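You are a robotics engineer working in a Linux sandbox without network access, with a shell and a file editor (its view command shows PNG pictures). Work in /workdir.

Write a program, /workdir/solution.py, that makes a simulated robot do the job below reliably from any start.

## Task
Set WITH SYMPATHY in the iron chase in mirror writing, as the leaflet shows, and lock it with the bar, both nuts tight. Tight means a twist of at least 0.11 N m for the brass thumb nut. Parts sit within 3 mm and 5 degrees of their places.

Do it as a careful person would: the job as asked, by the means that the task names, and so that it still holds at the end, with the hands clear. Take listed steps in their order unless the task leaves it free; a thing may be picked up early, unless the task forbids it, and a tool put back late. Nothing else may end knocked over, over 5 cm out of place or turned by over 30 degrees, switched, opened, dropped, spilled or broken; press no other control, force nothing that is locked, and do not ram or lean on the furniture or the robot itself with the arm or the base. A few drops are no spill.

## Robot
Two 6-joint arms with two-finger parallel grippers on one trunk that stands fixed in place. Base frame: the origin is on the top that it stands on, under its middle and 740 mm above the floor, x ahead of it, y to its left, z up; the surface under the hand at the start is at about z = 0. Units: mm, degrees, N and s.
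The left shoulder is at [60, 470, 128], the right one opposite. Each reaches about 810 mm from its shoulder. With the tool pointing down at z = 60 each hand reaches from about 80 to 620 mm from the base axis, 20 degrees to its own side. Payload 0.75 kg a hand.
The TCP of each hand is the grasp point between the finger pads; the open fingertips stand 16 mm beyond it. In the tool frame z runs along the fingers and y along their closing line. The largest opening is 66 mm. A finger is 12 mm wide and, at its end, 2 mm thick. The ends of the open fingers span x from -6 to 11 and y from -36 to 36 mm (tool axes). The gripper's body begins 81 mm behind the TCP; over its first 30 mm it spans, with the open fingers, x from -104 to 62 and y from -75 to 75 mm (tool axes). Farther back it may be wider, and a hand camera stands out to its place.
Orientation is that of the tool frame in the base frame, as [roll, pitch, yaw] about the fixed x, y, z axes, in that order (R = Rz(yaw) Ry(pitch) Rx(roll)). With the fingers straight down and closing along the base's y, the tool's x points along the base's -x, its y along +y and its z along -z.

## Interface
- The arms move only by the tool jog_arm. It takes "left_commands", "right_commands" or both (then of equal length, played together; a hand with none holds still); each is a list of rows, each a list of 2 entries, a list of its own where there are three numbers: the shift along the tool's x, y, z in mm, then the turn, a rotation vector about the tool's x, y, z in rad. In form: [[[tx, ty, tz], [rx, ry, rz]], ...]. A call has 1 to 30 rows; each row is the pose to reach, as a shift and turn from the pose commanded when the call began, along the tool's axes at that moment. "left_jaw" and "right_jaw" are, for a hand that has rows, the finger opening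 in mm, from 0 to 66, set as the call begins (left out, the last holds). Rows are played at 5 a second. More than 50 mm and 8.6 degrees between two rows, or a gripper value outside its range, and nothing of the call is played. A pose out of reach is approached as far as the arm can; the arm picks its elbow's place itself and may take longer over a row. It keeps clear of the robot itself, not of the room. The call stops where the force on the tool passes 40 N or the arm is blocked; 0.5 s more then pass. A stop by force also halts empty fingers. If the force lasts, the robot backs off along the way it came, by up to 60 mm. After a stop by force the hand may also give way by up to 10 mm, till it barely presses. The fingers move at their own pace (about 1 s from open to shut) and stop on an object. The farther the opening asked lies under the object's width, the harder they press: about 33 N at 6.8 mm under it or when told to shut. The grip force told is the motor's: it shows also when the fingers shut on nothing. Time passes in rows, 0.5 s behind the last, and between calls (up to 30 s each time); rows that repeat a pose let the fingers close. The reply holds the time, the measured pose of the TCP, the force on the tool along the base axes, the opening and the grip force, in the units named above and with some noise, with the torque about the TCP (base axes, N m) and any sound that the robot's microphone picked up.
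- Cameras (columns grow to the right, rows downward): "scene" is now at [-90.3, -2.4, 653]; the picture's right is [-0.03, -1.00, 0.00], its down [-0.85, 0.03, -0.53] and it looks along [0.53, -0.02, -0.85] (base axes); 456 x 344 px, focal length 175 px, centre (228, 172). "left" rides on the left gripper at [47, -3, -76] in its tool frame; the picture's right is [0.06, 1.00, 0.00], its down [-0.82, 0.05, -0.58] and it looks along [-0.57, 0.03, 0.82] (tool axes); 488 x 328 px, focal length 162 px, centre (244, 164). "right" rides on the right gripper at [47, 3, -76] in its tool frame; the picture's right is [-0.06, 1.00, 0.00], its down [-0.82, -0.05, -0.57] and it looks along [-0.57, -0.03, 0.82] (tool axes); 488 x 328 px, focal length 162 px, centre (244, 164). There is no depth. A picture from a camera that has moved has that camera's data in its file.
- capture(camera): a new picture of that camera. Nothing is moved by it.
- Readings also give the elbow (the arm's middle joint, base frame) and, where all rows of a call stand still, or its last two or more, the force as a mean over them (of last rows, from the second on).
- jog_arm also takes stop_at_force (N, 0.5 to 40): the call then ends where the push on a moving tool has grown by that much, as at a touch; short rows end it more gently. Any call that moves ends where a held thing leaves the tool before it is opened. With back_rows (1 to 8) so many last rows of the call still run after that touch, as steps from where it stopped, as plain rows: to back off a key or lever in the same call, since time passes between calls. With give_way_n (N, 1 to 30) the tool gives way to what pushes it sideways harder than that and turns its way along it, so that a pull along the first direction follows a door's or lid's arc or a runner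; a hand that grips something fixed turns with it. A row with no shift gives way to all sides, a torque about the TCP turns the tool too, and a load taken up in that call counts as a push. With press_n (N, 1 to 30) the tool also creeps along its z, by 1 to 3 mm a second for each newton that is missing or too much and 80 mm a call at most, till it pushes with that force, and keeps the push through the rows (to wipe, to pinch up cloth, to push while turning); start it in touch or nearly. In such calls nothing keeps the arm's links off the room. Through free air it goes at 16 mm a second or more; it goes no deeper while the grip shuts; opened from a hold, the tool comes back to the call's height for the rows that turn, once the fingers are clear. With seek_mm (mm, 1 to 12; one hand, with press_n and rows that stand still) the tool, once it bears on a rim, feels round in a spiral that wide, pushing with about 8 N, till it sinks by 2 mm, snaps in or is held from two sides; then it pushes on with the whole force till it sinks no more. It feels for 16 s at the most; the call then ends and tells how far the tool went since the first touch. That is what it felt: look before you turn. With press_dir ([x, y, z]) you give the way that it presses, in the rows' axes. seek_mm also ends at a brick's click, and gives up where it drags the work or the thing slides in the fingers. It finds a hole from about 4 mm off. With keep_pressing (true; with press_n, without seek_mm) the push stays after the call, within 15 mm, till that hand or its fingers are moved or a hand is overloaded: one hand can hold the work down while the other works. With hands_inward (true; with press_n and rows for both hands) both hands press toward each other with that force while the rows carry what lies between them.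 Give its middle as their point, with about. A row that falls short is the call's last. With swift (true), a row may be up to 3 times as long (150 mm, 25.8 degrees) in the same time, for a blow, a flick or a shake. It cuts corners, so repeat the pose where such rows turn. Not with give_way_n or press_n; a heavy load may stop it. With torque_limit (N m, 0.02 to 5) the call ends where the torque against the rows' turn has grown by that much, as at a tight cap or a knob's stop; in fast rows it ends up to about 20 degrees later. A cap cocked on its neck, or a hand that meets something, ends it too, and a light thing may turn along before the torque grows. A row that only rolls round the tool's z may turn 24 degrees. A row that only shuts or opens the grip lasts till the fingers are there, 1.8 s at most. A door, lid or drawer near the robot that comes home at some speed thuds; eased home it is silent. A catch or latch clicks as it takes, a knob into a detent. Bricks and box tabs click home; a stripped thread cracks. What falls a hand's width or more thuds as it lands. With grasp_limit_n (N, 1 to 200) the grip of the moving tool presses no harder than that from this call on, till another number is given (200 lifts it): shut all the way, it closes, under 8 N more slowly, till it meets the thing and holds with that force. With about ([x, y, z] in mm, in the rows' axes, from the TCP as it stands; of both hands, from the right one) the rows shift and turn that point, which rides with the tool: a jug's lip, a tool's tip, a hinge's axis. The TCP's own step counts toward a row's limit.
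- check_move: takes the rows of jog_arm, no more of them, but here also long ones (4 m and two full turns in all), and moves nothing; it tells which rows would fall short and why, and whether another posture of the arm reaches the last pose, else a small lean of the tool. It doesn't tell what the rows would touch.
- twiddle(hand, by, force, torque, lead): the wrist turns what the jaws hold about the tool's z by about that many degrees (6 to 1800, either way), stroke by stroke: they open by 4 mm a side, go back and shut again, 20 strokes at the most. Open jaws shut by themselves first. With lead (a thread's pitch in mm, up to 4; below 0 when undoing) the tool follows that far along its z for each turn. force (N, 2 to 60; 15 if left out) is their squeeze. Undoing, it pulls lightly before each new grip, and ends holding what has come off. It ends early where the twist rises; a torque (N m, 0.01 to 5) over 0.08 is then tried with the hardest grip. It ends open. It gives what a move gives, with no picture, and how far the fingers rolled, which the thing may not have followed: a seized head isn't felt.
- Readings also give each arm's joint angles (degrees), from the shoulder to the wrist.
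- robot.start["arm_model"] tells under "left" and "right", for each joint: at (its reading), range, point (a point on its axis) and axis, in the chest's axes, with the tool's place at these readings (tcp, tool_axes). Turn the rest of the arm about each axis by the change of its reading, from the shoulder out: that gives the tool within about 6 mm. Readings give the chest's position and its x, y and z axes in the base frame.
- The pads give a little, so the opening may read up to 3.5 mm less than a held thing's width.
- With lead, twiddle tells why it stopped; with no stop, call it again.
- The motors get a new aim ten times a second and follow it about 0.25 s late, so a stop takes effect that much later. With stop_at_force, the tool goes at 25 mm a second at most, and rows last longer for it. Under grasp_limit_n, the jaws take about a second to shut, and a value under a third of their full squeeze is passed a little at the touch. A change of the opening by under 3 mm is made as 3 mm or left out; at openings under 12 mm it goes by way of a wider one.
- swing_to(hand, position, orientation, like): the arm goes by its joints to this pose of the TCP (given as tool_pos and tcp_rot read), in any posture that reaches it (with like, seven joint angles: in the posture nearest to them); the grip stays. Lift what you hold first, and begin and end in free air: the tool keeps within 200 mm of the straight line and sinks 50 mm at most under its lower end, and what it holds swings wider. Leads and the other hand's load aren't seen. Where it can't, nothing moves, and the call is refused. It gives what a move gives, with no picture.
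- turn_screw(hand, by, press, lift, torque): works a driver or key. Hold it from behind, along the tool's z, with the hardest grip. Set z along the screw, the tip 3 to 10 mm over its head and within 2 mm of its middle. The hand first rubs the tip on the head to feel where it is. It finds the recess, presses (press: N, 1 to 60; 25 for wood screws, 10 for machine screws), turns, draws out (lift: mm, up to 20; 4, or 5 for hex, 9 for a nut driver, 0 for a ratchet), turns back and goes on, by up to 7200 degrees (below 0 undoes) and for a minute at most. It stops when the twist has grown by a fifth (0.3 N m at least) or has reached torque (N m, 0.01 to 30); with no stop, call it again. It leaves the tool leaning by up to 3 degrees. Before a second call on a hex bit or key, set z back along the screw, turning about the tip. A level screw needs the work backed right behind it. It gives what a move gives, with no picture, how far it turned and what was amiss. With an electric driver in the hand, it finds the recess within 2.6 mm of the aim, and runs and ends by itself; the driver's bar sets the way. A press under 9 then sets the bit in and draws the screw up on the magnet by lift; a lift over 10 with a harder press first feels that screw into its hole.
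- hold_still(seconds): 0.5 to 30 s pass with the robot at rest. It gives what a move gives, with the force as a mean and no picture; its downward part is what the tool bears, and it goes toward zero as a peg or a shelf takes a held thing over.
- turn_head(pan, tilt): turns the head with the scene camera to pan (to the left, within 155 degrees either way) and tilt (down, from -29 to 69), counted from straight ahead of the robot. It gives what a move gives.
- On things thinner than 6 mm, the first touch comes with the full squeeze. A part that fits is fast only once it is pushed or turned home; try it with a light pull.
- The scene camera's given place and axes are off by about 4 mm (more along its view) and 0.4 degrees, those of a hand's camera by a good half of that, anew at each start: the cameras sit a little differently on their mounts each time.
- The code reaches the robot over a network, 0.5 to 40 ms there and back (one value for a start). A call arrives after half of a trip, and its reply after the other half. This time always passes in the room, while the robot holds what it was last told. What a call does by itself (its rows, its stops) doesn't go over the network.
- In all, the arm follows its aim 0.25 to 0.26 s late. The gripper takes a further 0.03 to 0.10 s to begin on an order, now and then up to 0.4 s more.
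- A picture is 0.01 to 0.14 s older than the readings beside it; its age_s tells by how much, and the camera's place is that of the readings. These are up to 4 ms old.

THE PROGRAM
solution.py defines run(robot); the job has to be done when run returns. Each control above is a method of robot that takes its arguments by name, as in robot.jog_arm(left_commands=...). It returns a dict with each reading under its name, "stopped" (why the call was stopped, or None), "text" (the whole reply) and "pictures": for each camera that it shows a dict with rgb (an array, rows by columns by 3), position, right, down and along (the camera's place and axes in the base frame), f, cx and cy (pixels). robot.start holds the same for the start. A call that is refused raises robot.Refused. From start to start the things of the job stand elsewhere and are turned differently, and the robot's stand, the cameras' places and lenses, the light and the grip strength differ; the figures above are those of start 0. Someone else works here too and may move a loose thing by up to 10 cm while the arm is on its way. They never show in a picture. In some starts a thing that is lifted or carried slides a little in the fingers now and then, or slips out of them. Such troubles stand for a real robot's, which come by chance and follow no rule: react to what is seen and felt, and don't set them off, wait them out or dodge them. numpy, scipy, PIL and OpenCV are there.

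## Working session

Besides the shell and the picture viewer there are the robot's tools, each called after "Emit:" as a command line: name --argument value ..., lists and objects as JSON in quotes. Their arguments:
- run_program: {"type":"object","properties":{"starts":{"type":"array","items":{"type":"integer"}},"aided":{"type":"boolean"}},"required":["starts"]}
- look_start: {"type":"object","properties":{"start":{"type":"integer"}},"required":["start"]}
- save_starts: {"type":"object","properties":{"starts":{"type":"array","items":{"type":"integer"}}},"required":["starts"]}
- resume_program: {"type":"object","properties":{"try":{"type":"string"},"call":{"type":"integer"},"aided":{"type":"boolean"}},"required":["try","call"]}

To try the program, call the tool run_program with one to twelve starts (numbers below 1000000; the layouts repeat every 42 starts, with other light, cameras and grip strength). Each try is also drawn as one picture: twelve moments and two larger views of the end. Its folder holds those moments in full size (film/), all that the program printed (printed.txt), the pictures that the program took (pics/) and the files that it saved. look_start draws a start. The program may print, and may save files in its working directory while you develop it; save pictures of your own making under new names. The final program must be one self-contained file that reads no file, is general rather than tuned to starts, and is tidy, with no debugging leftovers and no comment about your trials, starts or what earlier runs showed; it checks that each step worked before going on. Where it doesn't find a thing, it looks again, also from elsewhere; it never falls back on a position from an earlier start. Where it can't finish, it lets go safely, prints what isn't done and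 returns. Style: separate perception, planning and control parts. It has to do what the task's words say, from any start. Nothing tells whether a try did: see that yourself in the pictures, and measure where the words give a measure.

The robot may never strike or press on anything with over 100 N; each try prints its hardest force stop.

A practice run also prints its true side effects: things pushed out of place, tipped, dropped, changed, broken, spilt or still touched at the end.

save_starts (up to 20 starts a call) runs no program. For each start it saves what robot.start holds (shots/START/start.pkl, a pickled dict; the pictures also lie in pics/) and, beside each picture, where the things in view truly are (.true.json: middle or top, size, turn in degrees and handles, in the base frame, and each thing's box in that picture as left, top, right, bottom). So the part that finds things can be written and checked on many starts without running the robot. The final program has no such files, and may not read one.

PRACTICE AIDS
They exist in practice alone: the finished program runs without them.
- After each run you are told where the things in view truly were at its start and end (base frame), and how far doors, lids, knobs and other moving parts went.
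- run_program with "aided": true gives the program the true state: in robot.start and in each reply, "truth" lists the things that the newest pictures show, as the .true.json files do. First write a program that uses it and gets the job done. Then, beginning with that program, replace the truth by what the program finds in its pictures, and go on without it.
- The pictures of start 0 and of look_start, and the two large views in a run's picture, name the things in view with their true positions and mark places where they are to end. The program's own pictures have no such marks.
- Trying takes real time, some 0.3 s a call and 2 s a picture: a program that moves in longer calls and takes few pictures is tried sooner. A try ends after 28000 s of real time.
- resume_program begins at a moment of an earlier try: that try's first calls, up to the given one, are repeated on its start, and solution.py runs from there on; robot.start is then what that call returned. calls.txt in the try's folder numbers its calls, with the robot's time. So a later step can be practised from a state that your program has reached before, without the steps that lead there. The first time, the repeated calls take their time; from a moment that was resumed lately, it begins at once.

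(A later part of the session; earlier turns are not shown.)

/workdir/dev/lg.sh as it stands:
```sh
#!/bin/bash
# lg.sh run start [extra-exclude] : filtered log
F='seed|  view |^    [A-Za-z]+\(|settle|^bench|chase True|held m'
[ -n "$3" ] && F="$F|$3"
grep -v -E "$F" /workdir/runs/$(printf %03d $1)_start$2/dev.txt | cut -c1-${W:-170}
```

View /workdir/tmp/o.png

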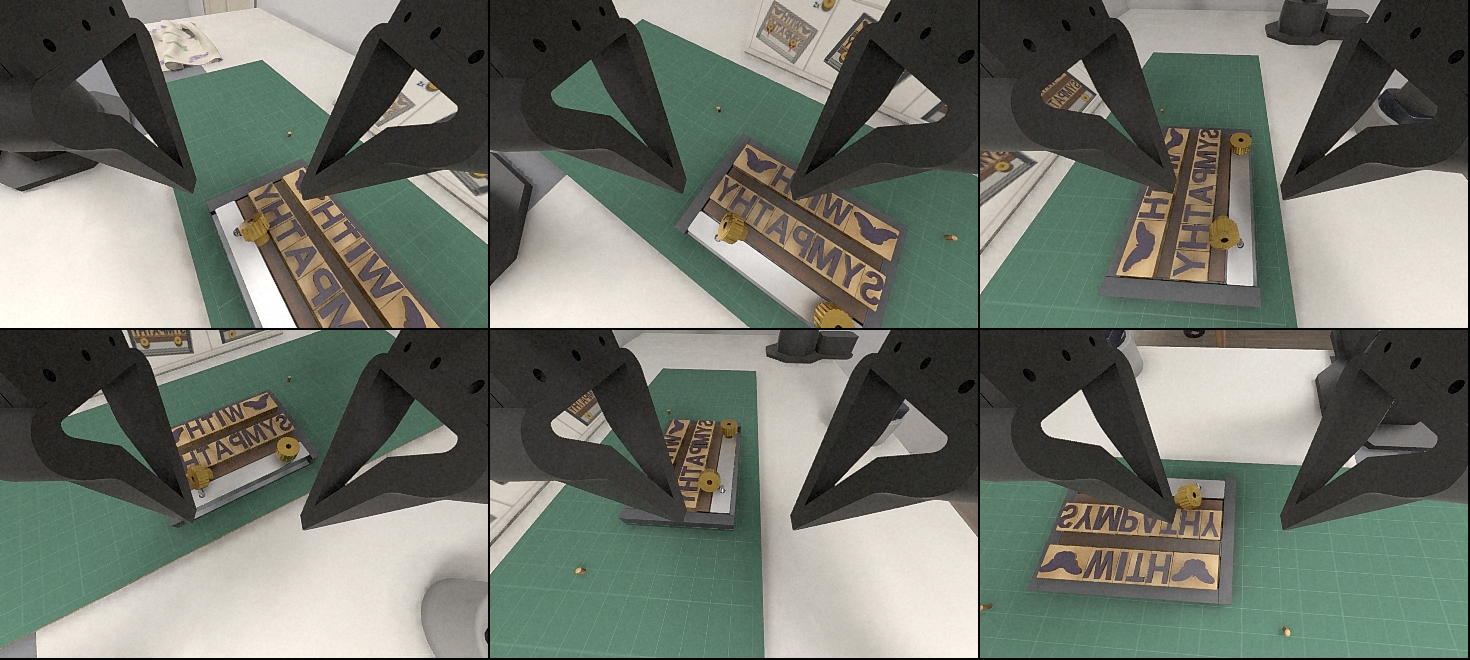

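```bash
cd /workdir; X='turn|back|shut|home|pick|    at |chase|read|stances|bring\[-4|over|holes'; W=125 dev/lg.sh 30 114 "$X" | awk '/^HOME 11/{f=1} /^HOME 16/{exit} f' | grep -v -E 'peck|HOME' | sed 's/  */ /g' | head -90
```

```text
move 12 T(-43.9,175.0,22.5) y-86 t0 m0.91 g115 v4F left cost 0.5 open 44 tilt 0 roll 0 direct
trouble the left arm was stopped: stopped in row 5 (left hand): the held thing left the tool; the commanded pose is now the m
search T [-47.85 41.62 92.97]
study T(1.1,163.7,25.9) y168 t90 m0.79 g43 v4F?
 -> T(0.5,161.5,25.9) y168 t90 m0.74 g140 v7F? T(0.5,161.5,25.9) y168 t90 m0.75 g140 v7F?
TROUBLE the left arm was stopped: stopped in row 5 (left hand): the held thing left the tool; the commanded pose is now the m
mend []
move 12 T(0.5,161.5,25.9) y168 t90 m0.75 g140 v7F? left cost 5.7 open 33 tilt 40 roll 0 [-46. 200. 24.91]
 down t 614.8 [ 1.6 0.3 1.1 0. -0.4 -0.1] F [1.1, 0.5, 2.5] o 17.8 33.0
 rest T(-42.9,201.4,22.5) y120 t0 m0.94 g42 v1F? [3.06 1.4 0. 0. 0. 0.21]
move 12 T(-42.9,201.4,22.5) y120 t0 m0.94 g42 v1F left cost 0.5 open 44 tilt 0 roll 0 direct
 bring[1.2 3.5 1.2] t 639.4 [-2.2 -1.4 -0.8 -0. 0.2 -0.2] F [-4.6, 4.3, 0.0] o 28.9 33.1
 bring[ 1.2 -2.2 1.5] t 640.6 [-2. 1.6 -1.1 0.4 0.3 -0.2] F [-5.2, 7.3, 0.8] o 28.9 33.1
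 rest T(-49.2,32.3,28.8) y-91 t0 m0.86 g32 v1F [ 0.01 0.82 -0. -0. -0. -0.61]
move 13 H(-175.0,-345.0,11.5) y83 t0 m0.74 g198 v7F right cost 2.4 open 44 tilt 20 roll 0 direct
 bring[1.2 3.5 1.2] t 680.2 [-3. 0.5 -1.6 0.1 0.5 0.2] F [1.5, 3.8, 1.8] o 28.9 33.3
 bring[ 1.2 -2.2 1.5] t 681.4 [-3.2 2.5 -1.2 0.3 0.2 0.7] F [2.9, 8.2, -1.5] o 28.9 33.0
 rest H(-52.6,60.5,28.8) y-90 t0 m0.74 g30 v1F [-2.17 7.69 0. -0. -0. -0.43]
move 13 H(-52.6,60.5,28.8) y-90 t0 m0.74 g30 v1F left cost 2.6 open 36 tilt 0 roll 0 direct
trouble the left arm was stopped: stopped in row 8 (left hand): the force on the tool changed by as much as was asked; the co
 down t 714.7 [ 0.2 -1. 2.1 -0.2 0.1 -0.1] F [-1.2, -0.2, 6.6] o 28.9 33.7
 rest H(-45.9,198.9,22.5) y179 t0 m0.78 g39 v1F [ 0.08 -1.11 0. 0. -0. -0.54]
TROUBLE the left arm was stopped: stopped in row 8 (left hand): the force on the tool changed by as much as was asked; the co
mend [12]
study T(-49.6,32.3,28.8) y-91 t0 m0.86 g32 v1F
 -> T(-48.9,40.2,28.8) y-90 t0 m0.66 g88 v4F W(-48.9,34.6,28.8) y-0 t0 m0.40 g2 v4F?
move 12 T(-48.9,40.2,28.8) y-90 t0 m0.66 g88 v4F left cost 2.0 open 44 tilt 0 roll 0 direct
 bring[1.2 3.2 1.2] t 767.6 [-1.3 -0.7 -0.1 0.3 0.2 0. ] F [-2.9, 5.3, -0.1] o 28.9 33.4
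 bring[ 1.2 -2.2 1.5] t 768.7 [-1.3 1.4 -1. 0.6 0.3 0. ] F [-3.3, 8.7, 0.9] o 28.9 32.9
 rest T(-49.2,32.4,28.8) y-90 t0 m0.79 g33 v1F [-0.44 1.18 0. 0. -0. -0.18]
mend []
move 13 H(-45.9,198.9,22.5) y179 t0 m0.78 g39 v1F left cost 0.5 open 44 tilt 0 roll 0 direct
 bring[1.2 3.6 1.2] t 806.6 [-1.3 0.2 -0.5 0.1 0.2 -0. ] F [-3.4, 5.8, 1.0] o 28.9 33.6
 bring[ 1.2 -2.2 1.5] t 807.8 [-1.4 1. -1.3 0.2 0.3 0.1] F [-4.6, 7.4, 0.2] o 28.9 32.4
 rest H(-49.0,52.7,28.8) y-90 t0 m0.76 g37 v1F [-0.56 1.45 0. -0. 0. -0.11]
move 14 Y(-158.2,-122.6,16.7) y-75 t24 m0.81 g101 v4 right cost 4.5 open 35 tilt 6 roll 0 [ -69. -175. 24.91]
 down t 839.4 [ 0.3 2.1 0.6 -0.2 0.2 0. ] F [-0.2, -0.2, 0.7] o 19.7 33.2
 rest Y(-69.1,-172.8,22.5) y-90 t0 m0.93 g38 v1F [-0.09 2.17 0. -0. 0. 0.41]
move 14 Y(-69.1,-172.8,22.5) y-90 t0 m0.93 g38 v1F right cost 1.6 open 44 tilt 10 roll 0 direct
 bring[-2.5 3.3 16. ] t 859.3 [ 1.4 -0. 0.8 0.1 0. 0. ] F [-0.1, 0.5, 1.5] o 28.9 32.7
 bring[-2.5 -2. 15.5] t 860.9 [ 0.4 1.4 -0.5 -0.2 0.1 0.1] F [3.8, 9.5, -0.5] o 28.9 32.7
 close -0.7 t 862.4 [0.8 1.5 6. 0.3 0. 0.1] F [1.9, 6.2, 1.0] o 28.9 32.6
 bring[-2.5 0.3 26. ] t 864.1 [ 0.8 0.5 -1.1 -0.1 0.2 -0.1] F [0.3, 0.5, -2.2] o 28.9 33.5
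 bring[-2.5 3.3 16. ] t 866.2 [ 1.4 1. 1.5 -0. 0. -0.2] F [0.6, -0.3, 1.3] o 28.9 33.5
 bring[-2.5 -2. 15.5] t 867.8 [ 0.1 1.5 -1.7 -0.3 0.3 0.1] F [3.7, 9.7, -1.2] o 28.9 33.2
 close -0.6 t 869.0 [0.7 1.7 3. 0.1 0.1 0. ] F [2.6, 6.0, 0.0] o 28.9 33.1
 bring[-2.5 0.4 26. ] t 870.7 [ 0.6 -0.5 -1.6 -0.1 0.3 -0.1] F [0.9, 0.4, -3.1] o 28.9 33.0
 bring[-2.5 3.3 16. ] t 872.9 [ 1.2 -2.5 -1.2 -0.7 0.3 0.1] F [-1.9, -4.6, -0.1] o 28.9 32.6
 bring[-2.5 -2. 15.5] t 874.3 [ 0.9 1.4 -0.6 -0.5 0.2 0. ] F [3.9, 7.9, -0.6] o 28.9 32.8
 close -0.8 t 875.6 [ 1.6 1.5 5.5 0. -0. -0.1] F [2.6, 5.8, -0.5] o 28.9 33.3
 bring[-2.5 0.2 26. ] t 877.5 [ 1.2 -0.2 -2. -0.2 0.1 0. ] F [0.6, 0.6, -3.3] o 28.9 33.4
 bring[-2.5 3.3 16. ] t 879.5 [ 1.1 0.1 -1. -0.3 0.2 -0.2] F [0.5, -0.7, 0.5] o 28.9 32.6
 bring[-2.5 -2. 15.5] t 881.1 [ 1. 1.2 -0.7 -0.2 0.2 -0.1] F [3.5, 7.4, -0.6] o 28.9 32.8
 close -0.8 t 882.4 [ 1.3 1.5 1.1 -0. 0.1 -0.2] F [2.6, 7.8, -0.3] o 28.9 32.6
 bring[-2.5 -0.2 1.5] t 884.1 [ 1.8 0.8 1.1 0.1 0.1 -0. ] F [0.7, 1.0, 1.0] o 28.9 32.9
 bring[ 1.2 -0.2 1.5] t 885.1 [-1.6 0.8 0.1 -0. -0. 0.2] F [-2.9, -3.0, 1.1] o 28.9 33.0
 rest Y(-48.7,75.8,28.8) y-90 t0 m0.77 g28 v1F [-0.12 0.57 0. 0. 0. 0.25]
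move 15 strip(102.0,254.0,17.4) y78 t0 m0.94 g261 v7F left cost 1.2 open 28 tilt 0 roll 0 direct
 bring[-7.7 -1. 3. ] t 918.5 [ 3.8 0.5 9.9 -0.5 -0.5 0.2] F [1.6, 0.3, 7.7] o 12.7 33.0
trouble the strip met something on its way
 down t 930.2 [ 1.2 -0. 1.2 0.1 -0.2 0. ] F [-0.3, -0.4, 2.8] o 12.7 32.9
 rest strip(-44.8,201.4,17.4) y120 t0 m0.93 g30 v1F [ 1.21 1.39 -0. -0. -0. -0.02]
TROUBLE the strip met something on its way
mend []
move 15 strip(-44.8,201.4,17.4) y120 t0 m0.93 g30 v1F left cost 1.0 open 28 tilt 0 roll 0 direct
 bring[-7.7 -1. 3. ] t 967.5 [ 3.8 -0.8 10.1 -0.7 -0.4 0.2] F [2.6, -3.9, 6.3] o 12.7 32.6
trouble the strip met something on its way
 down t 977.6 [ 0.9 -1.3 1.5 -0.1 0.1 0. ] F [0.1, -0.4, 0.9] o 12.7 32.9
 rest strip(-45.3,199.5,17.4) y30 t0 m0.90 g28 v1F [ 0.73 -0.52 -0. -0. -0. -0.1 ]
TROUBLE the strip met something on its way
mend []
move 15 strip(-45.3,199.5,17.4) y30 t0 m0.90 g28 v1F left cost 1.0 open 28 tilt 0 roll 0 direct
 bring[-7.7 -1. 3. ] t 1013.6 [-1.5 -0.6 -2. 0.4 0.3 -0.2] F [2.5, -6.6, -0.6] o 12.7 33.3
 rest strip(-79.4,-1.9,23.7) y180 t0 m0.83 g23 v1F [ 0.37 -0.23 0. -0. 0. -0.25]
 rest strip(-79.4,-1.6,23.7) y180 t0 m0.87 g33 v1F [ 0.03 0.31 0. 0. -0. 0.1 ]
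 push t 1023.0 [-15.6 -0.6 0.1 -0.1 0.1 -0.1] F [0.7, -1.5, 1.7] o 55.9 0.0
 push t 1024.8 [-0.7 -2.4 1.1 -0. 0.2 -0.3] F [-4.2, 7.0, 1.9] o 55.9 0.4
 push t 1026.2 [-5.2 -0.6 -1. 0.2 0.1 -0.3] F [2.9, -6.5, -0.7] o 55.9 0.1
 rest strip(-70.7,-0.2,23.7) y-0 t0 m0.77 g27 v1F [-0.23 0.01 0. 0. 0. 0.07]
mend []
move 16 bar(104.7,116.1,18.5) y11 t0 m0.84 g220 v7F left cost 1.8 open 36 tilt 12 roll 0 direct
 dip 1 18 t 1113.7 [-0.1 -2. 3.6 -0.6 -0.1 -0. ] F [-1.9, 3.9, -0.9] o 21.3 33.3
 dip 1 14 t 1114.8 [-0.2 -1.8 3.3 -0.6 -0.1 -0. ] F [-0.4, -1.7, -0.2] o 21.3 33.4
 dip 1 14 t 1116.1 [ 0.4 1.8 2.8 -0.2 -0. 0.1] F [-3.1, 9.9, 1.1] o 21.3 33.5
 dip 1 7 t 1117.7 [ 0.5 0.8 7.6 -0.1 -0.2 0.1] F [-0.7, 2.0, 6.4] o 21.3 33.2
 dip -1 18 t 1119.2 [ 0.1 0.6 -0.9 0.3 0.1 0.2] F [1.7, -3.9, -2.3] o 21.3 32.7
 dip -1 14 t 1120.5 [0. 0.3 2.2 0.1 0. 0.1] F [-1.6, 3.9, 2.2] o 21.3 32.9
 dip -1 14 t 1122.2 [-0.9 -2.9 1.7 -0.5 -0.1 -0.3] F [4.4, -8.3, -2.3] o 21.3 33.1
 dip -1 7 t 1123.9 [-1.1 -2. 4.8 -1. -0.4 0. ] F [-1.5, 1.9, -0.8] o 21.3 33.1
 dip 1 18 t 1125.5 [-1.5 -2.3 1.5 -0.5 -0.2 -0.2] F [-1.1, 1.5, -2.5] o 21.3 32.5
```

```bash
cd /workdir; awk '/^HOME 14/{f=1} /^HOME 15/{exit} f' runs/030_start114/dev.txt | grep -E 'held|bring' | sed 's/  */ /g' | cut -c1-90; echo; grep -H '  close' runs/030_*/dev.txt | sed 's/runs.030_start//; s/dev.txt://; s/  */ /g; s/ o 2.*//; s/t [0-9.]* //' | paste - - ; echo; grep -H -E 'dip -?1 7 ' runs/030_*/dev.txt | sed 's/runs.030_start//; s/dev.txt://; s/  */ /g; s/ o 2.*//; s/t [0-9.]* //' | paste - -
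```

```text
 held m0.78 n41 0 [-0.05 0.04 -0.64 0.01 0.76 0.12] 12.7
 bring[-4.7 3.5 13.5] t 915.8 [-0.1 1.6 0.2 0.1 0.1 -0.2] F [0.1, 0.5, 2.7] o 12.7 32.4
 bring[-4.7 -2.3 13.5] t 917.0 [ 1.2 1.7 0.2 0.1 0.1 -0.2] F [-3.4, 7.2, 1.6] o 12.7 32.6
 bring[-7.7 -1. 3. ] t 918.5 [ 3.8 0.5 9.9 -0.5 -0.5 0.2] F [1.6, 0.3, 7.7] o 12.7 33.0
 held m0.91 n41 0 [-0.08 0.04 -0.46 0.01 -1.51 0.12] 12.7
 held m0.91 n41 0 [-0.01 0.04 -0.74 0.01 0.36 0.03] 12.7
 bring[-4.7 3.5 13.5] t 964.6 [ 1. 0.5 0.1 0.3 -0. 0.1] F [0.0, 1.8, 3.7] o 12.7 33.2
 bring[-4.7 -2.3 13.5] t 965.8 [ 0.6 0.7 0.5 0.3 -0. 0.1] F [-3.5, 7.8, 0.3] o 12.7 32.6
 bring[-7.7 -1. 3. ] t 967.5 [ 3.8 -0.8 10.1 -0.7 -0.4 0.2] F [2.6, -3.9, 6.3] o 12.7 32.6
 held m0.86 n41 0 [-0.08 -0.02 -0.46 -0.01 -0.07 0.03] 12.7
 held m0.82 n41 0 [-0.08 0.03 -0.52 0.01 -0.34 0.21] 12.7
 bring[-4.7 3.5 13.5] t 1011.0 [-0.7 -0.5 -0.3 0.1 0.1 -0.1] F [0.6, 0.1, 1.4] o 12.7 33.2
 bring[-4.7 -2.3 13.5] t 1012.1 [-1. 0.1 -0. 0.1 0.1 -0.1] F [-2.6, 6.4, 0.1] o 12.7 32.8
 bring[-7.7 -1. 3. ] t 1013.6 [-1.5 -0.6 -2. 0.4 0.3 -0.2] F [2.5, -6.6, -0.6] o 12.7 33.3

113/ close -0.3 [ 0.4 0.9 -2. 0.1 0.1 0. ] F [-1.8, 2.3, 0.7]	113/ close -1.3 [-1.2 1.2 0.6 0.2 0. -0. ] F [0.5, 2.0, 2.4]
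114/ close -0.9 [0.8 0.6 1.2 0.2 0.1 0.1] F [2.5, -1.7, 1.1]	114/ close -0.7 [0.8 1.5 6. 0.3 0. 0.1] F [1.9, 6.2, 1.0]
114/ close -0.6 [0.7 1.7 3. 0.1 0.1 0. ] F [2.6, 6.0, 0.0]	114/ close -0.8 [ 1.6 1.5 5.5 0. -0. -0.1] F [2.6, 5.8, -0.5]
114/ close -0.8 [ 1.3 1.5 1.1 -0. 0.1 -0.2] F [2.6, 7.8, -0.3]	115/ close 0.3 [ 1.1 0.8 -0.3 0.4 0.1 0.2] F [0.6, 1.4, 1.3]
115/ close -1.0 [-1. 1.4 0.2 0.1 0. -0.1] F [0.4, 2.2, 1.6]	116/ close -0.8 [-0.6 1.4 2.9 0.2 -0. 0.2] F [0.7, 1.2, 1.3]
116/ close -1.6 [-4. 1.2 -0.9 0. 0.3 0.5] F [-0.5, 1.5, 1.2]	116/ close -1.0 [ 1.3 0.6 -0.1 0.3 0. 0.3] F [0.0, 0.5, 1.9]
116/ close -1.9 [-0.9 0.6 1.6 0.4 -0.3 0.1] F [1.0, 2.9, 1.7]	117/ close -0.7 [-1.2 1.2 -0.1 0.4 -0.1 0.1] F [0.4, 2.2, 1.5]
117/ close -0.8 [-0.9 0.8 0.5 0.4 -0.2 0.2] F [1.0, 3.7, 1.5]	118/ close -0.6 [ 0. 0.5 -0.1 0.3 0. 0.2] F [0.5, -0.4, 1.8]
118/ close -0.6 [ 0.5 0.7 1.2 -0.1 -0.2 0.2] F [-0.2, 1.7, 1.8]	118/ close -0.4 [-2.2 1.1 0.9 0.2 -0.1 0.3] F [0.6, 2.3, 1.8]
119/ close -1.1 [ 0.7 1.1 -0.9 0.3 0.4 -0.1] F [0.3, 0.5, 1.3]	119/ close -0.1 [0.2 1.5 0.4 0.1 0. 0. ] F [0.2, -0.2, 1.6]
120/ close 0.0 [ 0.6 0.7 -0.7 0. 0. -0. ] F [0.4, -0.3, 1.6]	120/ close -0.1 [-2.7 1.2 -1.7 0.1 0.1 0.2] F [0.1, 0.8, 1.8]
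121/ close 0.3 [-0.5 0.9 -0.3 0.2 -0. 0.1] F [0.7, -1.9, 0.8]	121/ close 0.6 [ 1.3 2.2 1.3 0.4 -0. -0. ] F [-0.3, 0.8, 0.6]
122/ close -0.3 [ 0.1 0.8 1.6 0.1 0.1 -0.1] F [0.7, 0.3, 0.6]	122/ close -0.4 [-0.7 1.3 -1.4 0.1 0.1 0.1] F [0.3, 0.7, 2.0]
123/ close -1.8 [ 1. 0.5 0.1 0.2 -0. 0.3] F [0.9, 0.2, 2.7]	123/ close -0.7 [ 0.4 0.8 -0.4 0.3 0.2 0.1] F [0.1, 1.0, 2.2]
124/ close 0.2 [1.1 1.3 0.1 0.1 0.1 0.1] F [0.0, -0.9, 1.5]	124/ close 0.3 [-0.1 1.1 -0.6 0. 0.1 -0. ] F [-0.1, 0.1, 1.4]

113/ dip 1 7 [-0.9 1. 1.9 0.5 -0.2 0. ] F [-2.3, -3.3, -1.2]	114/ dip 1 7 [ 0.5 0.8 7.6 -0.1 -0.2 0.1] F [-0.7, 2.0, 6.4]
114/ dip -1 7 [-1.1 -2. 4.8 -1. -0.4 0. ] F [-1.5, 1.9, -0.8]	114/ dip 1 7 [ 0.5 0.5 4.1 0.1 0. -0. ] F [-1.1, 2.7, 4.2]
114/ dip -1 7 [-1.3 -2.7 3.1 -0.9 -0.4 -0.1] F [-1.1, 2.8, -1.4]	114/ dip 1 7 [ 0.2 1.6 -1.6 0.6 0.2 0.1] F [2.5, -5.6, 0.3]
115/ dip 1 7 [-1.2 1.8 1.4 0.5 -0.3 0.2] F [-1.0, -3.0, -0.5]	116/ dip 1 7 [ 1. 1.8 -3.1 0.5 0.3 -0. ] F [1.6, -4.4, -2.4]
117/ dip 1 7 [ 0.2 1.6 -0.2 0.3 0.1 0.2] F [1.5, -2.8, -0.3]	118/ dip 1 7 [-1.5 1.6 1. 0.4 -0. 0. ] F [-1.5, -2.7, -1.4]
119/ dip 1 7 [ 0.3 2.3 4.3 0.1 -0. 0.1] F [-1.3, 4.1, 6.9]	119/ dip -1 7 [ 0.1 -1.4 0.8 -0.3 -0.2 0.2] F [-2.6, 2.9, -2.0]
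120/ dip 1 7 [-0.1 2.1 1.3 0.7 -0.2 -0. ] F [-1.5, -1.8, -1.2]	121/ dip 1 7 [-0.9 0.9 1.8 0.6 -0. 0.2] F [-1.3, -1.8, 0.3]
122/ dip 1 7 [ 0.2 2.1 2. 0.3 0.2 -0.3] F [-4.1, 8.8, 9.3]	123/ dip 1 7 [-0.4 0.6 7.5 -0.5 -0.3 -0.4] F [-1.9, 2.9, 8.6]
123/ dip -1 7 [-0.7 -2.7 2. -0.8 0. -0.4] F [-1.8, 1.1, -0.5]	124/ dip 1 7 [ 1.2 1.4 7.6 -0.3 -0.2 -0. ] F [-1.9, 4.0, 11.2]
124/ dip -1 7 [-0.4 -1.9 2.1 -0.3 -0.2 -0.1] F [-1.1, 1.8, -1.3]	
```

```bash
cd /workdir; wc -l src/*
```

```text
    95 src/10_geometry.py
   265 src/20_shapes.py
   306 src/30_camera.py
   400 src/40_parts.py
    57 src/50_chain.py
   318 src/60_plan.py
   197 src/70_arm.py
   686 src/80_job.py
  2324 total
```

```bash
cd /workdir; cat src/10* src/20*
```

```text
"""Sets WITH SYMPATHY in the iron chase in mirror writing and locks it with the bar and both nuts.

All places are in the mat's frame: origin on the table under the mat's middle, x away from the robot,
z up; lengths in mm, angles in rad. The file has four parts: shapes, perception, planning and control.
"""
import collections
import contextlib
import functools
import itertools

import cv2
import numpy as np
from scipy import ndimage
from scipy.spatial.transform import Rotation

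DEG = np.pi / 180
UP = np.array([0.0, 0.0, 1.0])


# ======================================================================================================
# Shapes
# ======================================================================================================

def rx(a):
    c, s = np.cos(a), np.sin(a)
    return np.array([[1, 0, 0], [0, c, -s], [0, s, c]])


def ry(a):
    c, s = np.cos(a), np.sin(a)
    return np.array([[c, 0, s], [0, 1, 0], [-s, 0, c]])


def rz(a):
    c, s = np.cos(a), np.sin(a)
    return np.array([[c, -s, 0], [s, c, 0], [0, 0, 1]])


def turn(vector):
    return cv2.Rodrigues(np.array(vector, float))[0]


def turn_vector(rotation):
    return Rotation.from_matrix(rotation).as_rotvec()


def pose(rotation=None, position=(0, 0, 0)):
    result = np.eye(4)
    if rotation is not None:
        result[:3, :3] = rotation
    result[:3, 3] = position
    return result


def shift(x=0.0, y=0.0, z=0.0):
    return pose(position=(x, y, z))


def inverse(frame):
    return pose(frame[:3, :3].T, -frame[:3, :3].T @ frame[:3, 3])


def apply(frame, points):
    return np.asarray(points) @ frame[:3, :3].T + frame[:3, 3]


def nudged(frame, step):
    """The frame shifted by step[:3] and turned about its own origin by step[3:6], in outer axes."""
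    return pose(turn(step[3:6]) @ frame[:3, :3], frame[:3, 3] + step[:3])


def difference(frame, other):
    """The step that nudges other into frame."""
    return np.r_[frame[:3, 3] - other[:3, 3], turn_vector(frame[:3, :3] @ other[:3, :3].T)]


def heading(frame):
    return np.arctan2(frame[1, 0], frame[0, 0])


def lean(frame):
    return np.arccos(np.clip(frame[2, 2], -1, 1))


def unit(vectors):
    return vectors / np.maximum(np.linalg.norm(vectors, axis=-1, keepdims=True), 1e-9)


def lattice(*axes):
    return np.stack(np.meshgrid(*axes, indexing='ij'), -1).reshape(-1, len(axes))


def tool_down(yaw, tilt=0.0):
    """Tool axes with the fingers down and the camera looking along yaw; tilt leans the tips that way."""
    return rz(yaw) @ ry(np.pi - tilt)


MAT_HALF = np.array([139.0, 399.0])
MAT_TOP = 11.0
GRID_PITCH = 20.0

HIDDEN, MAT, PLAIN, STEEL, WOOD, BRASS = range(6)
ANY_TINT, REDDER, YELLOWER, DARKER = np.array([[0, 0, 0], [1, -1, 0], [0.5, 0.5, -1], [-0.3, -0.3, -0.3]])

# Sizes are those of the outlines in a picture; the rounded edges make the wood a little larger than that.
BLOCK_DEPTH, BLOCK_HEIGHT, GLYPH_HEIGHT, ROUNDING = 29.8, 23.0, 2.4, 0.25
BLOCK_WIDTHS = {'butterfly': 44.4, 'W': 28.9, 'I': 11.7, 'T': 18.9, 'H': 21.9,
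                'S': 17.9, 'Y': 20.85, 'M': 27.0, 'P': 19.5, 'A': 22.85}
ROWS = (['butterfly', *'WITH', 'butterfly'], [*'SYMPATHY'])

# The mirrored glyphs as x, y pairs, clockwise, holes counter-clockwise; of a symmetric one the right half.
GLYPHS = {
    'butterfly': ['1.8 5.1 7.5 8.5 12.7 9.9 17.4 10.1 19.7 8.4 18.7 5.7 13.7 1.7 10.4 -2.7 9 -6.9 3 -9.4'],
    'W': ['2.1 12.2 5.7 -3.5 8.9 12.2 12.6 12.2 7.8 -12.2 3.5 -12.2 0.1 4'],
    'I': ['2.7 12.3 2.7 -12.3'],
    'T': ['8 12.5 8 8.4 2 8.4 2 -12.3'],
    'H': ['4.9 2.6 4.9 12.3 9.4 12.3 9.4 -12.3 4.9 -12.3 4.9 -1.8'],
    'Y': ['0.1 2.6 4.4 12.3 8.8 12.3 2 -2.2 2 -12.3'],
    'M': ['0.1 -5 5.6 12.2 11.7 12.2 11.7 -12.1 7.7 -12.1 7.7 5 1.7 -12.1'],
    'A': ['2.3 12.3 9.9 -12.3 5.6 -12.3 3.9 -6.4', '2.6 -2.1 0.1 6.5'],
    'S': ['-0.5 12.2 3.6 11.4 5.8 8.8 6.4 4.5 4.9 0.7 -2.2 -2.9 -3.6 -5.4 -2.4 -8 0.2 -8.6 2.2 -7.9 3.3 -5.5 7.1 -5.5 '
          '5.4 -10.3 1.3 -12.4 -4 -11.7 -6.7 -8.9 -7.6 -5 -6.1 -0.6 1.3 3.2 2.8 5.5 1.9 7.9 -1.5 8.4 -3.2 5.9 -6.8 5.9 '
          '-4.9 10.7'],
    'P': ['7.9 12.3 7.9 -12.3 3.8 -12.3 3.8 -3.2 -1.5 -3.2 -4.8 -2.3 -7.1 0.5 -7.9 4.6 -7.1 8.7 -4.8 11.5 -1.5 12.3',
          '3.8 8.2 -1.3 8.2 -3.2 6.8 -3.7 4.6 -3.2 2.3 -1.3 0.9 3.8 0.9'],
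}

# The chase's x axis points to its closed wall; heights count from its middle.
CHASE_HALF = np.array([65.2, 99.1, 9.3])
CHASE_BACK, CHASE_SIDE, CHASE_FLOOR = 52.6, 86.4, -3.0
STUD_X, STUD_Y, STUD_TOP, THREAD = -47.5, 55.0, 20.7, 5.7
STRIP_HALF = np.array([6.75, 85.25, 6.4])
BAR_HALF = np.array([11.0, 85.5, 7.5])
NUT_HALF = np.array([12.8, 12.8, 10.5])


def rectangle(x, y):
    return np.array([[x, y], [x, -y], [-x, -y], [-x, y]])


def circle(radius, sides, centre=(0, 0)):
    angles = np.arange(sides) * 2 * np.pi / sides
    return np.c_[np.sin(angles), np.cos(angles)] * radius / np.cos(np.pi / sides) ** 0.5 + centre


def edge(start, end, first, second, outward, tint, least=0.02):
    """Samples of an edge that shows where both normals face the eye, with more of the tint on its inner side."""
    length = np.linalg.norm(end - start)
    count = int(np.ceil(length / (2.5 + length / 40))) if length > 1 else 0
    places = (np.arange(count)[:, None] + 0.5) / max(count, 1)
    places = 0.5 + (places - 0.5) * max(1 - 1.5 / (length + 1e-9), 0)
    rest = np.r_[(end - start) / max(count, 1), first, second, outward, tint, least]
    return np.c_[start + (end - start) * places, np.tile(rest, (count, 1))]


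def sides_of(polygon):
    corners = np.c_[polygon, np.zeros(len(polygon))]
    ends = np.roll(corners, -1, axis=0)
    normals = unit(np.cross(UP, ends - corners))
    return zip(corners, ends, normals, np.roll(normals, 1, axis=0))


def prism(polygon, low, high, tint, crease=ANY_TINT):
    """The outline and the creases of an upright prism."""
    edges = []
    for start, end, side, before in sides_of(polygon):
        meetings = [(start + high * UP, end + high * UP, UP, side), (start + low * UP, end + low * UP, -UP, side),
                    (start + low * UP, start + high * UP, before, side)]
        for a, b, first, second in meetings:
            edges += [edge(a, b, first, -second, second, tint, 0), edge(a, b, -first, second, first, tint, 0)]
            if first @ second < 0.5:
                edges.append(edge(a, b, first, second, second, crease, 0.15))
    return edges


def relief(polygon, low, high, tint, up=UP):
    """The outline of a figure that stands out of a face, or lies in it."""
    return [edge(start + height * UP, end + height * UP, up, sign * side, side, tint, 0)
            for start, end, side, _ in sides_of(polygon) for height, sign in ((low, 1), (high, -1))]


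class Shape:
    """A part's size, colour class, solid boxes (centre and half size) and edges."""

    def __init__(self, name, half, colour, edges, boxes=None):
        self.name, self.half, self.colour = name, np.array(half, float), colour
        self.boxes = np.array([(np.zeros(3), half)] if boxes is None else boxes, float)
        self.corners = lattice(*[(-1, 1)] * 3) * self.half
        self.edges = np.vstack(edges)


def block_shape(name):
    half = np.array([BLOCK_WIDTHS[name], BLOCK_DEPTH, BLOCK_HEIGHT]) / 2
    shoulder = half[2] - GLYPH_HEIGHT
    outlines = [np.array(text.split(), float).reshape(-1, 2) for text in GLYPHS[name]]
    outlines = [np.vstack([line, line[::-1] * (-1, 1)]) if line[:, 0].min() > 0 else line for line in outlines]
    edges = prism(rectangle(*half[:2]), -half[2], shoulder, YELLOWER)
    edges += [part for line in outlines for part in relief(line, shoulder, half[2], -YELLOWER)]
    shape = Shape(name, half, WOOD, edges, [(-GLYPH_HEIGHT / 2 * UP, half - GLYPH_HEIGHT / 2 * UP)])
    canvas = np.zeros((32 * 8, 48 * 8), np.float32)
    cv2.fillPoly(canvas, [np.round((line + (24, 16)) * 8 - 0.5).astype(np.int32) for line in outlines], 1)
    shape.ink = cv2.resize(cv2.GaussianBlur(canvas, (0, 0), 10), (48, 32), interpolation=cv2.INTER_AREA).T.ravel()
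    return shape


def chase_shape():
    x, y, z = CHASE_HALF
    rim = np.array([[x, y], [x, -y], [-x, -y], [-x, -CHASE_SIDE], [CHASE_BACK, -CHASE_SIDE],
                    [CHASE_BACK, CHASE_SIDE], [-x, CHASE_SIDE], [-x, y]])
    edges = []
    for index, (start, end, side, _) in enumerate(sides_of(rim)):
        outer = index not in (3, 4, 5)
        edges += [edge(start + z * UP, end + z * UP, UP, -side, side, REDDER if outer else ANY_TINT),
                  edge(start + z * UP, end + z * UP, UP, side, side, ANY_TINT, 0.15)]
        foot = -z * UP if outer else CHASE_FLOOR * UP
        edges.append(edge(start + foot, end + foot, UP, side, side, ANY_TINT, 0.15))
    lip = np.array([[-x, -CHASE_SIDE, CHASE_FLOOR], [-x, CHASE_SIDE, CHASE_FLOOR]])
    edges.append(edge(*lip, UP, UP, np.array([-1, 0, 0]), ANY_TINT))
    wall = (y - CHASE_SIDE) / 2
    boxes = [((0, 0, (CHASE_FLOOR - z) / 2), (x, y, (CHASE_FLOOR + z) / 2)), ((x - wall, 0, 0), (wall, y, z))]
    for sign in (-1, 1):
        boxes += [((0, sign * (y - wall), 0), (x, wall, z)), ((STUD_X, sign * STUD_Y, STUD_TOP - 12), (3, 3, 12))]
    return Shape('chase', CHASE_HALF, STEEL, edges, boxes)


def bar_shape():
    edges = prism(rectangle(*BAR_HALF[:2]), -BAR_HALF[2], BAR_HALF[2], ANY_TINT)
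    for sign, face in itertools.product((-1, 1), (-1, 1)):
        edges += relief(circle(3.3, 10, (0, sign * STUD_Y)), face * BAR_HALF[2], face * BAR_HALF[2], DARKER, face * UP)
    return Shape('bar', BAR_HALF, STEEL, edges)


def nut_shape():
    radius, _, top = NUT_HALF
    edges = prism(circle(radius, 24), top - 12, top, YELLOWER, YELLOWER) + prism(circle(7, 16), -top, top - 12, ANY_TINT)
    for face in (-1, 1):
        edges += relief(circle(3, 10), face * top, face * top, DARKER, face * UP)
    head = [((0, 0, top - 6), (x * radius, y * radius, 6)) for x, y in ((1, 0.4), (0.75, 0.75), (0.4, 1))]
    return Shape('nut', NUT_HALF, BRASS, edges, head + [((0, 0, 0), (5, 5, top))])


BLOCKS = {name: block_shape(name) for name in BLOCK_WIDTHS}
STRIP = Shape('strip', STRIP_HALF, WOOD, prism(rectangle(*STRIP_HALF[:2]), -STRIP_HALF[2], STRIP_HALF[2], REDDER))
CHASE, BAR, NUT = chase_shape(), bar_shape(), nut_shape()

# A finger's outline as the hand camera sees it, in tool axes; y counts from the half opening.
TIP = np.array([3.8, 0.0, 16.1])
FINGER = np.array([[-17.1, 4.5, -28.9], [-1.25, 0.1, 16.1], [8.85, 0.1, 16.1], [8.85, 2.1, 15], [14.5, 14.55, -13],
                   [29, 16, -47.5], [29, 90, -47.5], [-9, 90, -90], [-40, 10, -90]])


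def fingers_shape(opening):
    edges = []
    for side in (-1, 1):
        outline = (FINGER + (0, opening / 2, 0)) * (1, side, 1)
        for index, outward in ((0, (0, -side, 0)), (1, (0, -side, 0)), (3, (1, 0, 1))):
            edges.append(edge(*outline[index:index + 2], -UP, -UP, np.array(outward), DARKER))
    return Shape('fingers', np.zeros(3), HIDDEN, edges)


class Part:
    """A thing of the job and its pose."""

    def __init__(self, shape, frame):
        self.shape, self.frame = shape, frame
        self.match = self.gain = self.support = 0.0
        self.views, self.information = [], None
        self.flat = self.set = self.sure = False
        self.studies = 0

    @property
    def centre(self):
        return self.frame[:3, 3]

    @property
    def corners(self):
        return apply(self.frame, self.shape.corners)

    def solids(self):
        return [(self.frame @ shift(*centre), half) for centre, half in self.shape.boxes]


def box_points(low, high, spacing, radius):
    """Points on a box's surface, each with the room that it needs."""
    points = lattice(*[np.linspace(a, b, int(np.ceil((b - a) / spacing)) + 1) for a, b in zip(low, high)])
    points = points[(np.isclose(points, low) | np.isclose(points, high)).any(1)]
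    return np.c_[points, np.full(len(points), radius)]


@functools.lru_cache
def hand_points(opening):
    """The fingers at an opening, and the rail, camera, bracket and wrist behind them, in tool axes."""
    half = opening / 2
    finger = [box_points((-1.25 - 0.36 * back, half + 0.1 * back, TIP[2] - back),
                         (8.85 + 0.3 * back, half + 2 + 0.45 * back, TIP[2] - back + 1e-3), 4 + back / 4, back / 25)
              for back in (0, 3, 6, 10, 15, 20, 26, 33, 41, 50, 62)]
    finger = np.vstack(finger + [box_points((-28, half + 8, -81), (29, half + 40, -47), 20, 4)])
    body = [((-25, -77, -110), (25, 77, -81)), ((25, -25, -100), (65, 25, -76)),
            ((-110, -30, -150), (-55, 30, -102)), ((-40, -50, -220), (40, 50, -110))]
    return np.vstack([finger, finger * (1, -1, 1, 1)] + [box_points(low, high, 22, 6) for low, high in body])


def load_points(shape, held):
    points = box_points(-shape.half, shape.half, 12, 0)
    return np.c_[apply(held, points[:, :3]), points[:, 3]]


def clearance(tool, points, solids):
    """The least room between points that ride on the tool and the table or one of the solids."""
    places = apply(tool, points[:, :3])
    least, low, high = (places[:, 2] - points[:, 3]).min(), places.min(0) - 20, places.max(0) + 20
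    for frame, half in solids:
        extent = np.abs(frame[:3, :3]) @ half
        if (frame[:3, 3] + extent > low).all() and (frame[:3, 3] - extent < high).all():
            beyond = np.abs((places - frame[:3, 3]) @ frame[:3, :3]) - half
            least = min(least, (np.linalg.norm(np.maximum(beyond, 0), axis=1) - points[:, 3]).min())
    return least


MAT_SOLID = (shift(z=MAT_TOP / 2), np.r_[MAT_HALF + 1, MAT_TOP / 2])
LEAFLET_SOLID = (shift(160, -40) @ pose(ry(14 * DEG)) @ shift(60, 0, 130), np.array([60, 240, 150]))
Slot = collections.namedtuple('Slot', 'shape frame spare')


def lay_out():
    """The parts' places in the chase in the leaflet's order, with the room left beside each."""
    slots, x, depth, width = [], CHASE_BACK, BLOCK_DEPTH + ROUNDING, 2 * (STRIP_HALF[0] + ROUNDING)
    for row in ROWS:
        y = -CHASE_SIDE
        for shape in map(BLOCKS.get, row):
            y += 2 * shape.half[0] + ROUNDING / 2
            middle = x - depth / 2, y - shape.half[0], CHASE_FLOOR + shape.half[2]
            slots.append(Slot(shape, pose(rz(-np.pi / 2), middle), CHASE_SIDE - y))
        x -= depth + width
        slots.append(Slot(STRIP, shift(x + width / 2, 0, CHASE_FLOOR + STRIP_HALF[2]), x - STUD_X - 3))
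    slots.append(Slot(BAR, shift(STUD_X, 0, CHASE_FLOOR + BAR_HALF[2]), 0))
    nut_height = CHASE_FLOOR + 2 * BAR_HALF[2] + NUT_HALF[2]
    return slots + [Slot(NUT, shift(STUD_X, y, nut_height), 0) for y in (-STUD_Y, STUD_Y)]


def symmetries(shape):
    step = 30 if shape is NUT else 180 if shape in (STRIP, BAR, BLOCKS['I']) else 360
    return [pose(rz(yaw * DEG)) for yaw in range(0, 360, step)]


def settled(shape, frame):
    """Of the poses in which a part looks the same, the one that has a face or its top most nearly level."""
    if shape in (STRIP, BAR):
        return min((frame @ pose(ry(angle * DEG)) for angle in range(0, 360, 90 if shape is STRIP else 180)), key=lean)
    if shape is NUT and abs(frame[2, 2]) < 0.9:
        return frame @ pose(rz(np.arctan2(frame[2, 1], frame[2, 0])))
    return frame


def within(part, chase):
    return (np.abs(apply(inverse(chase.frame), part.centre))[:2] < CHASE_HALF[:2]).all()


SLOTS = lay_out()
NEEDED = collections.Counter([CHASE] + [slot.shape for slot in SLOTS])
```

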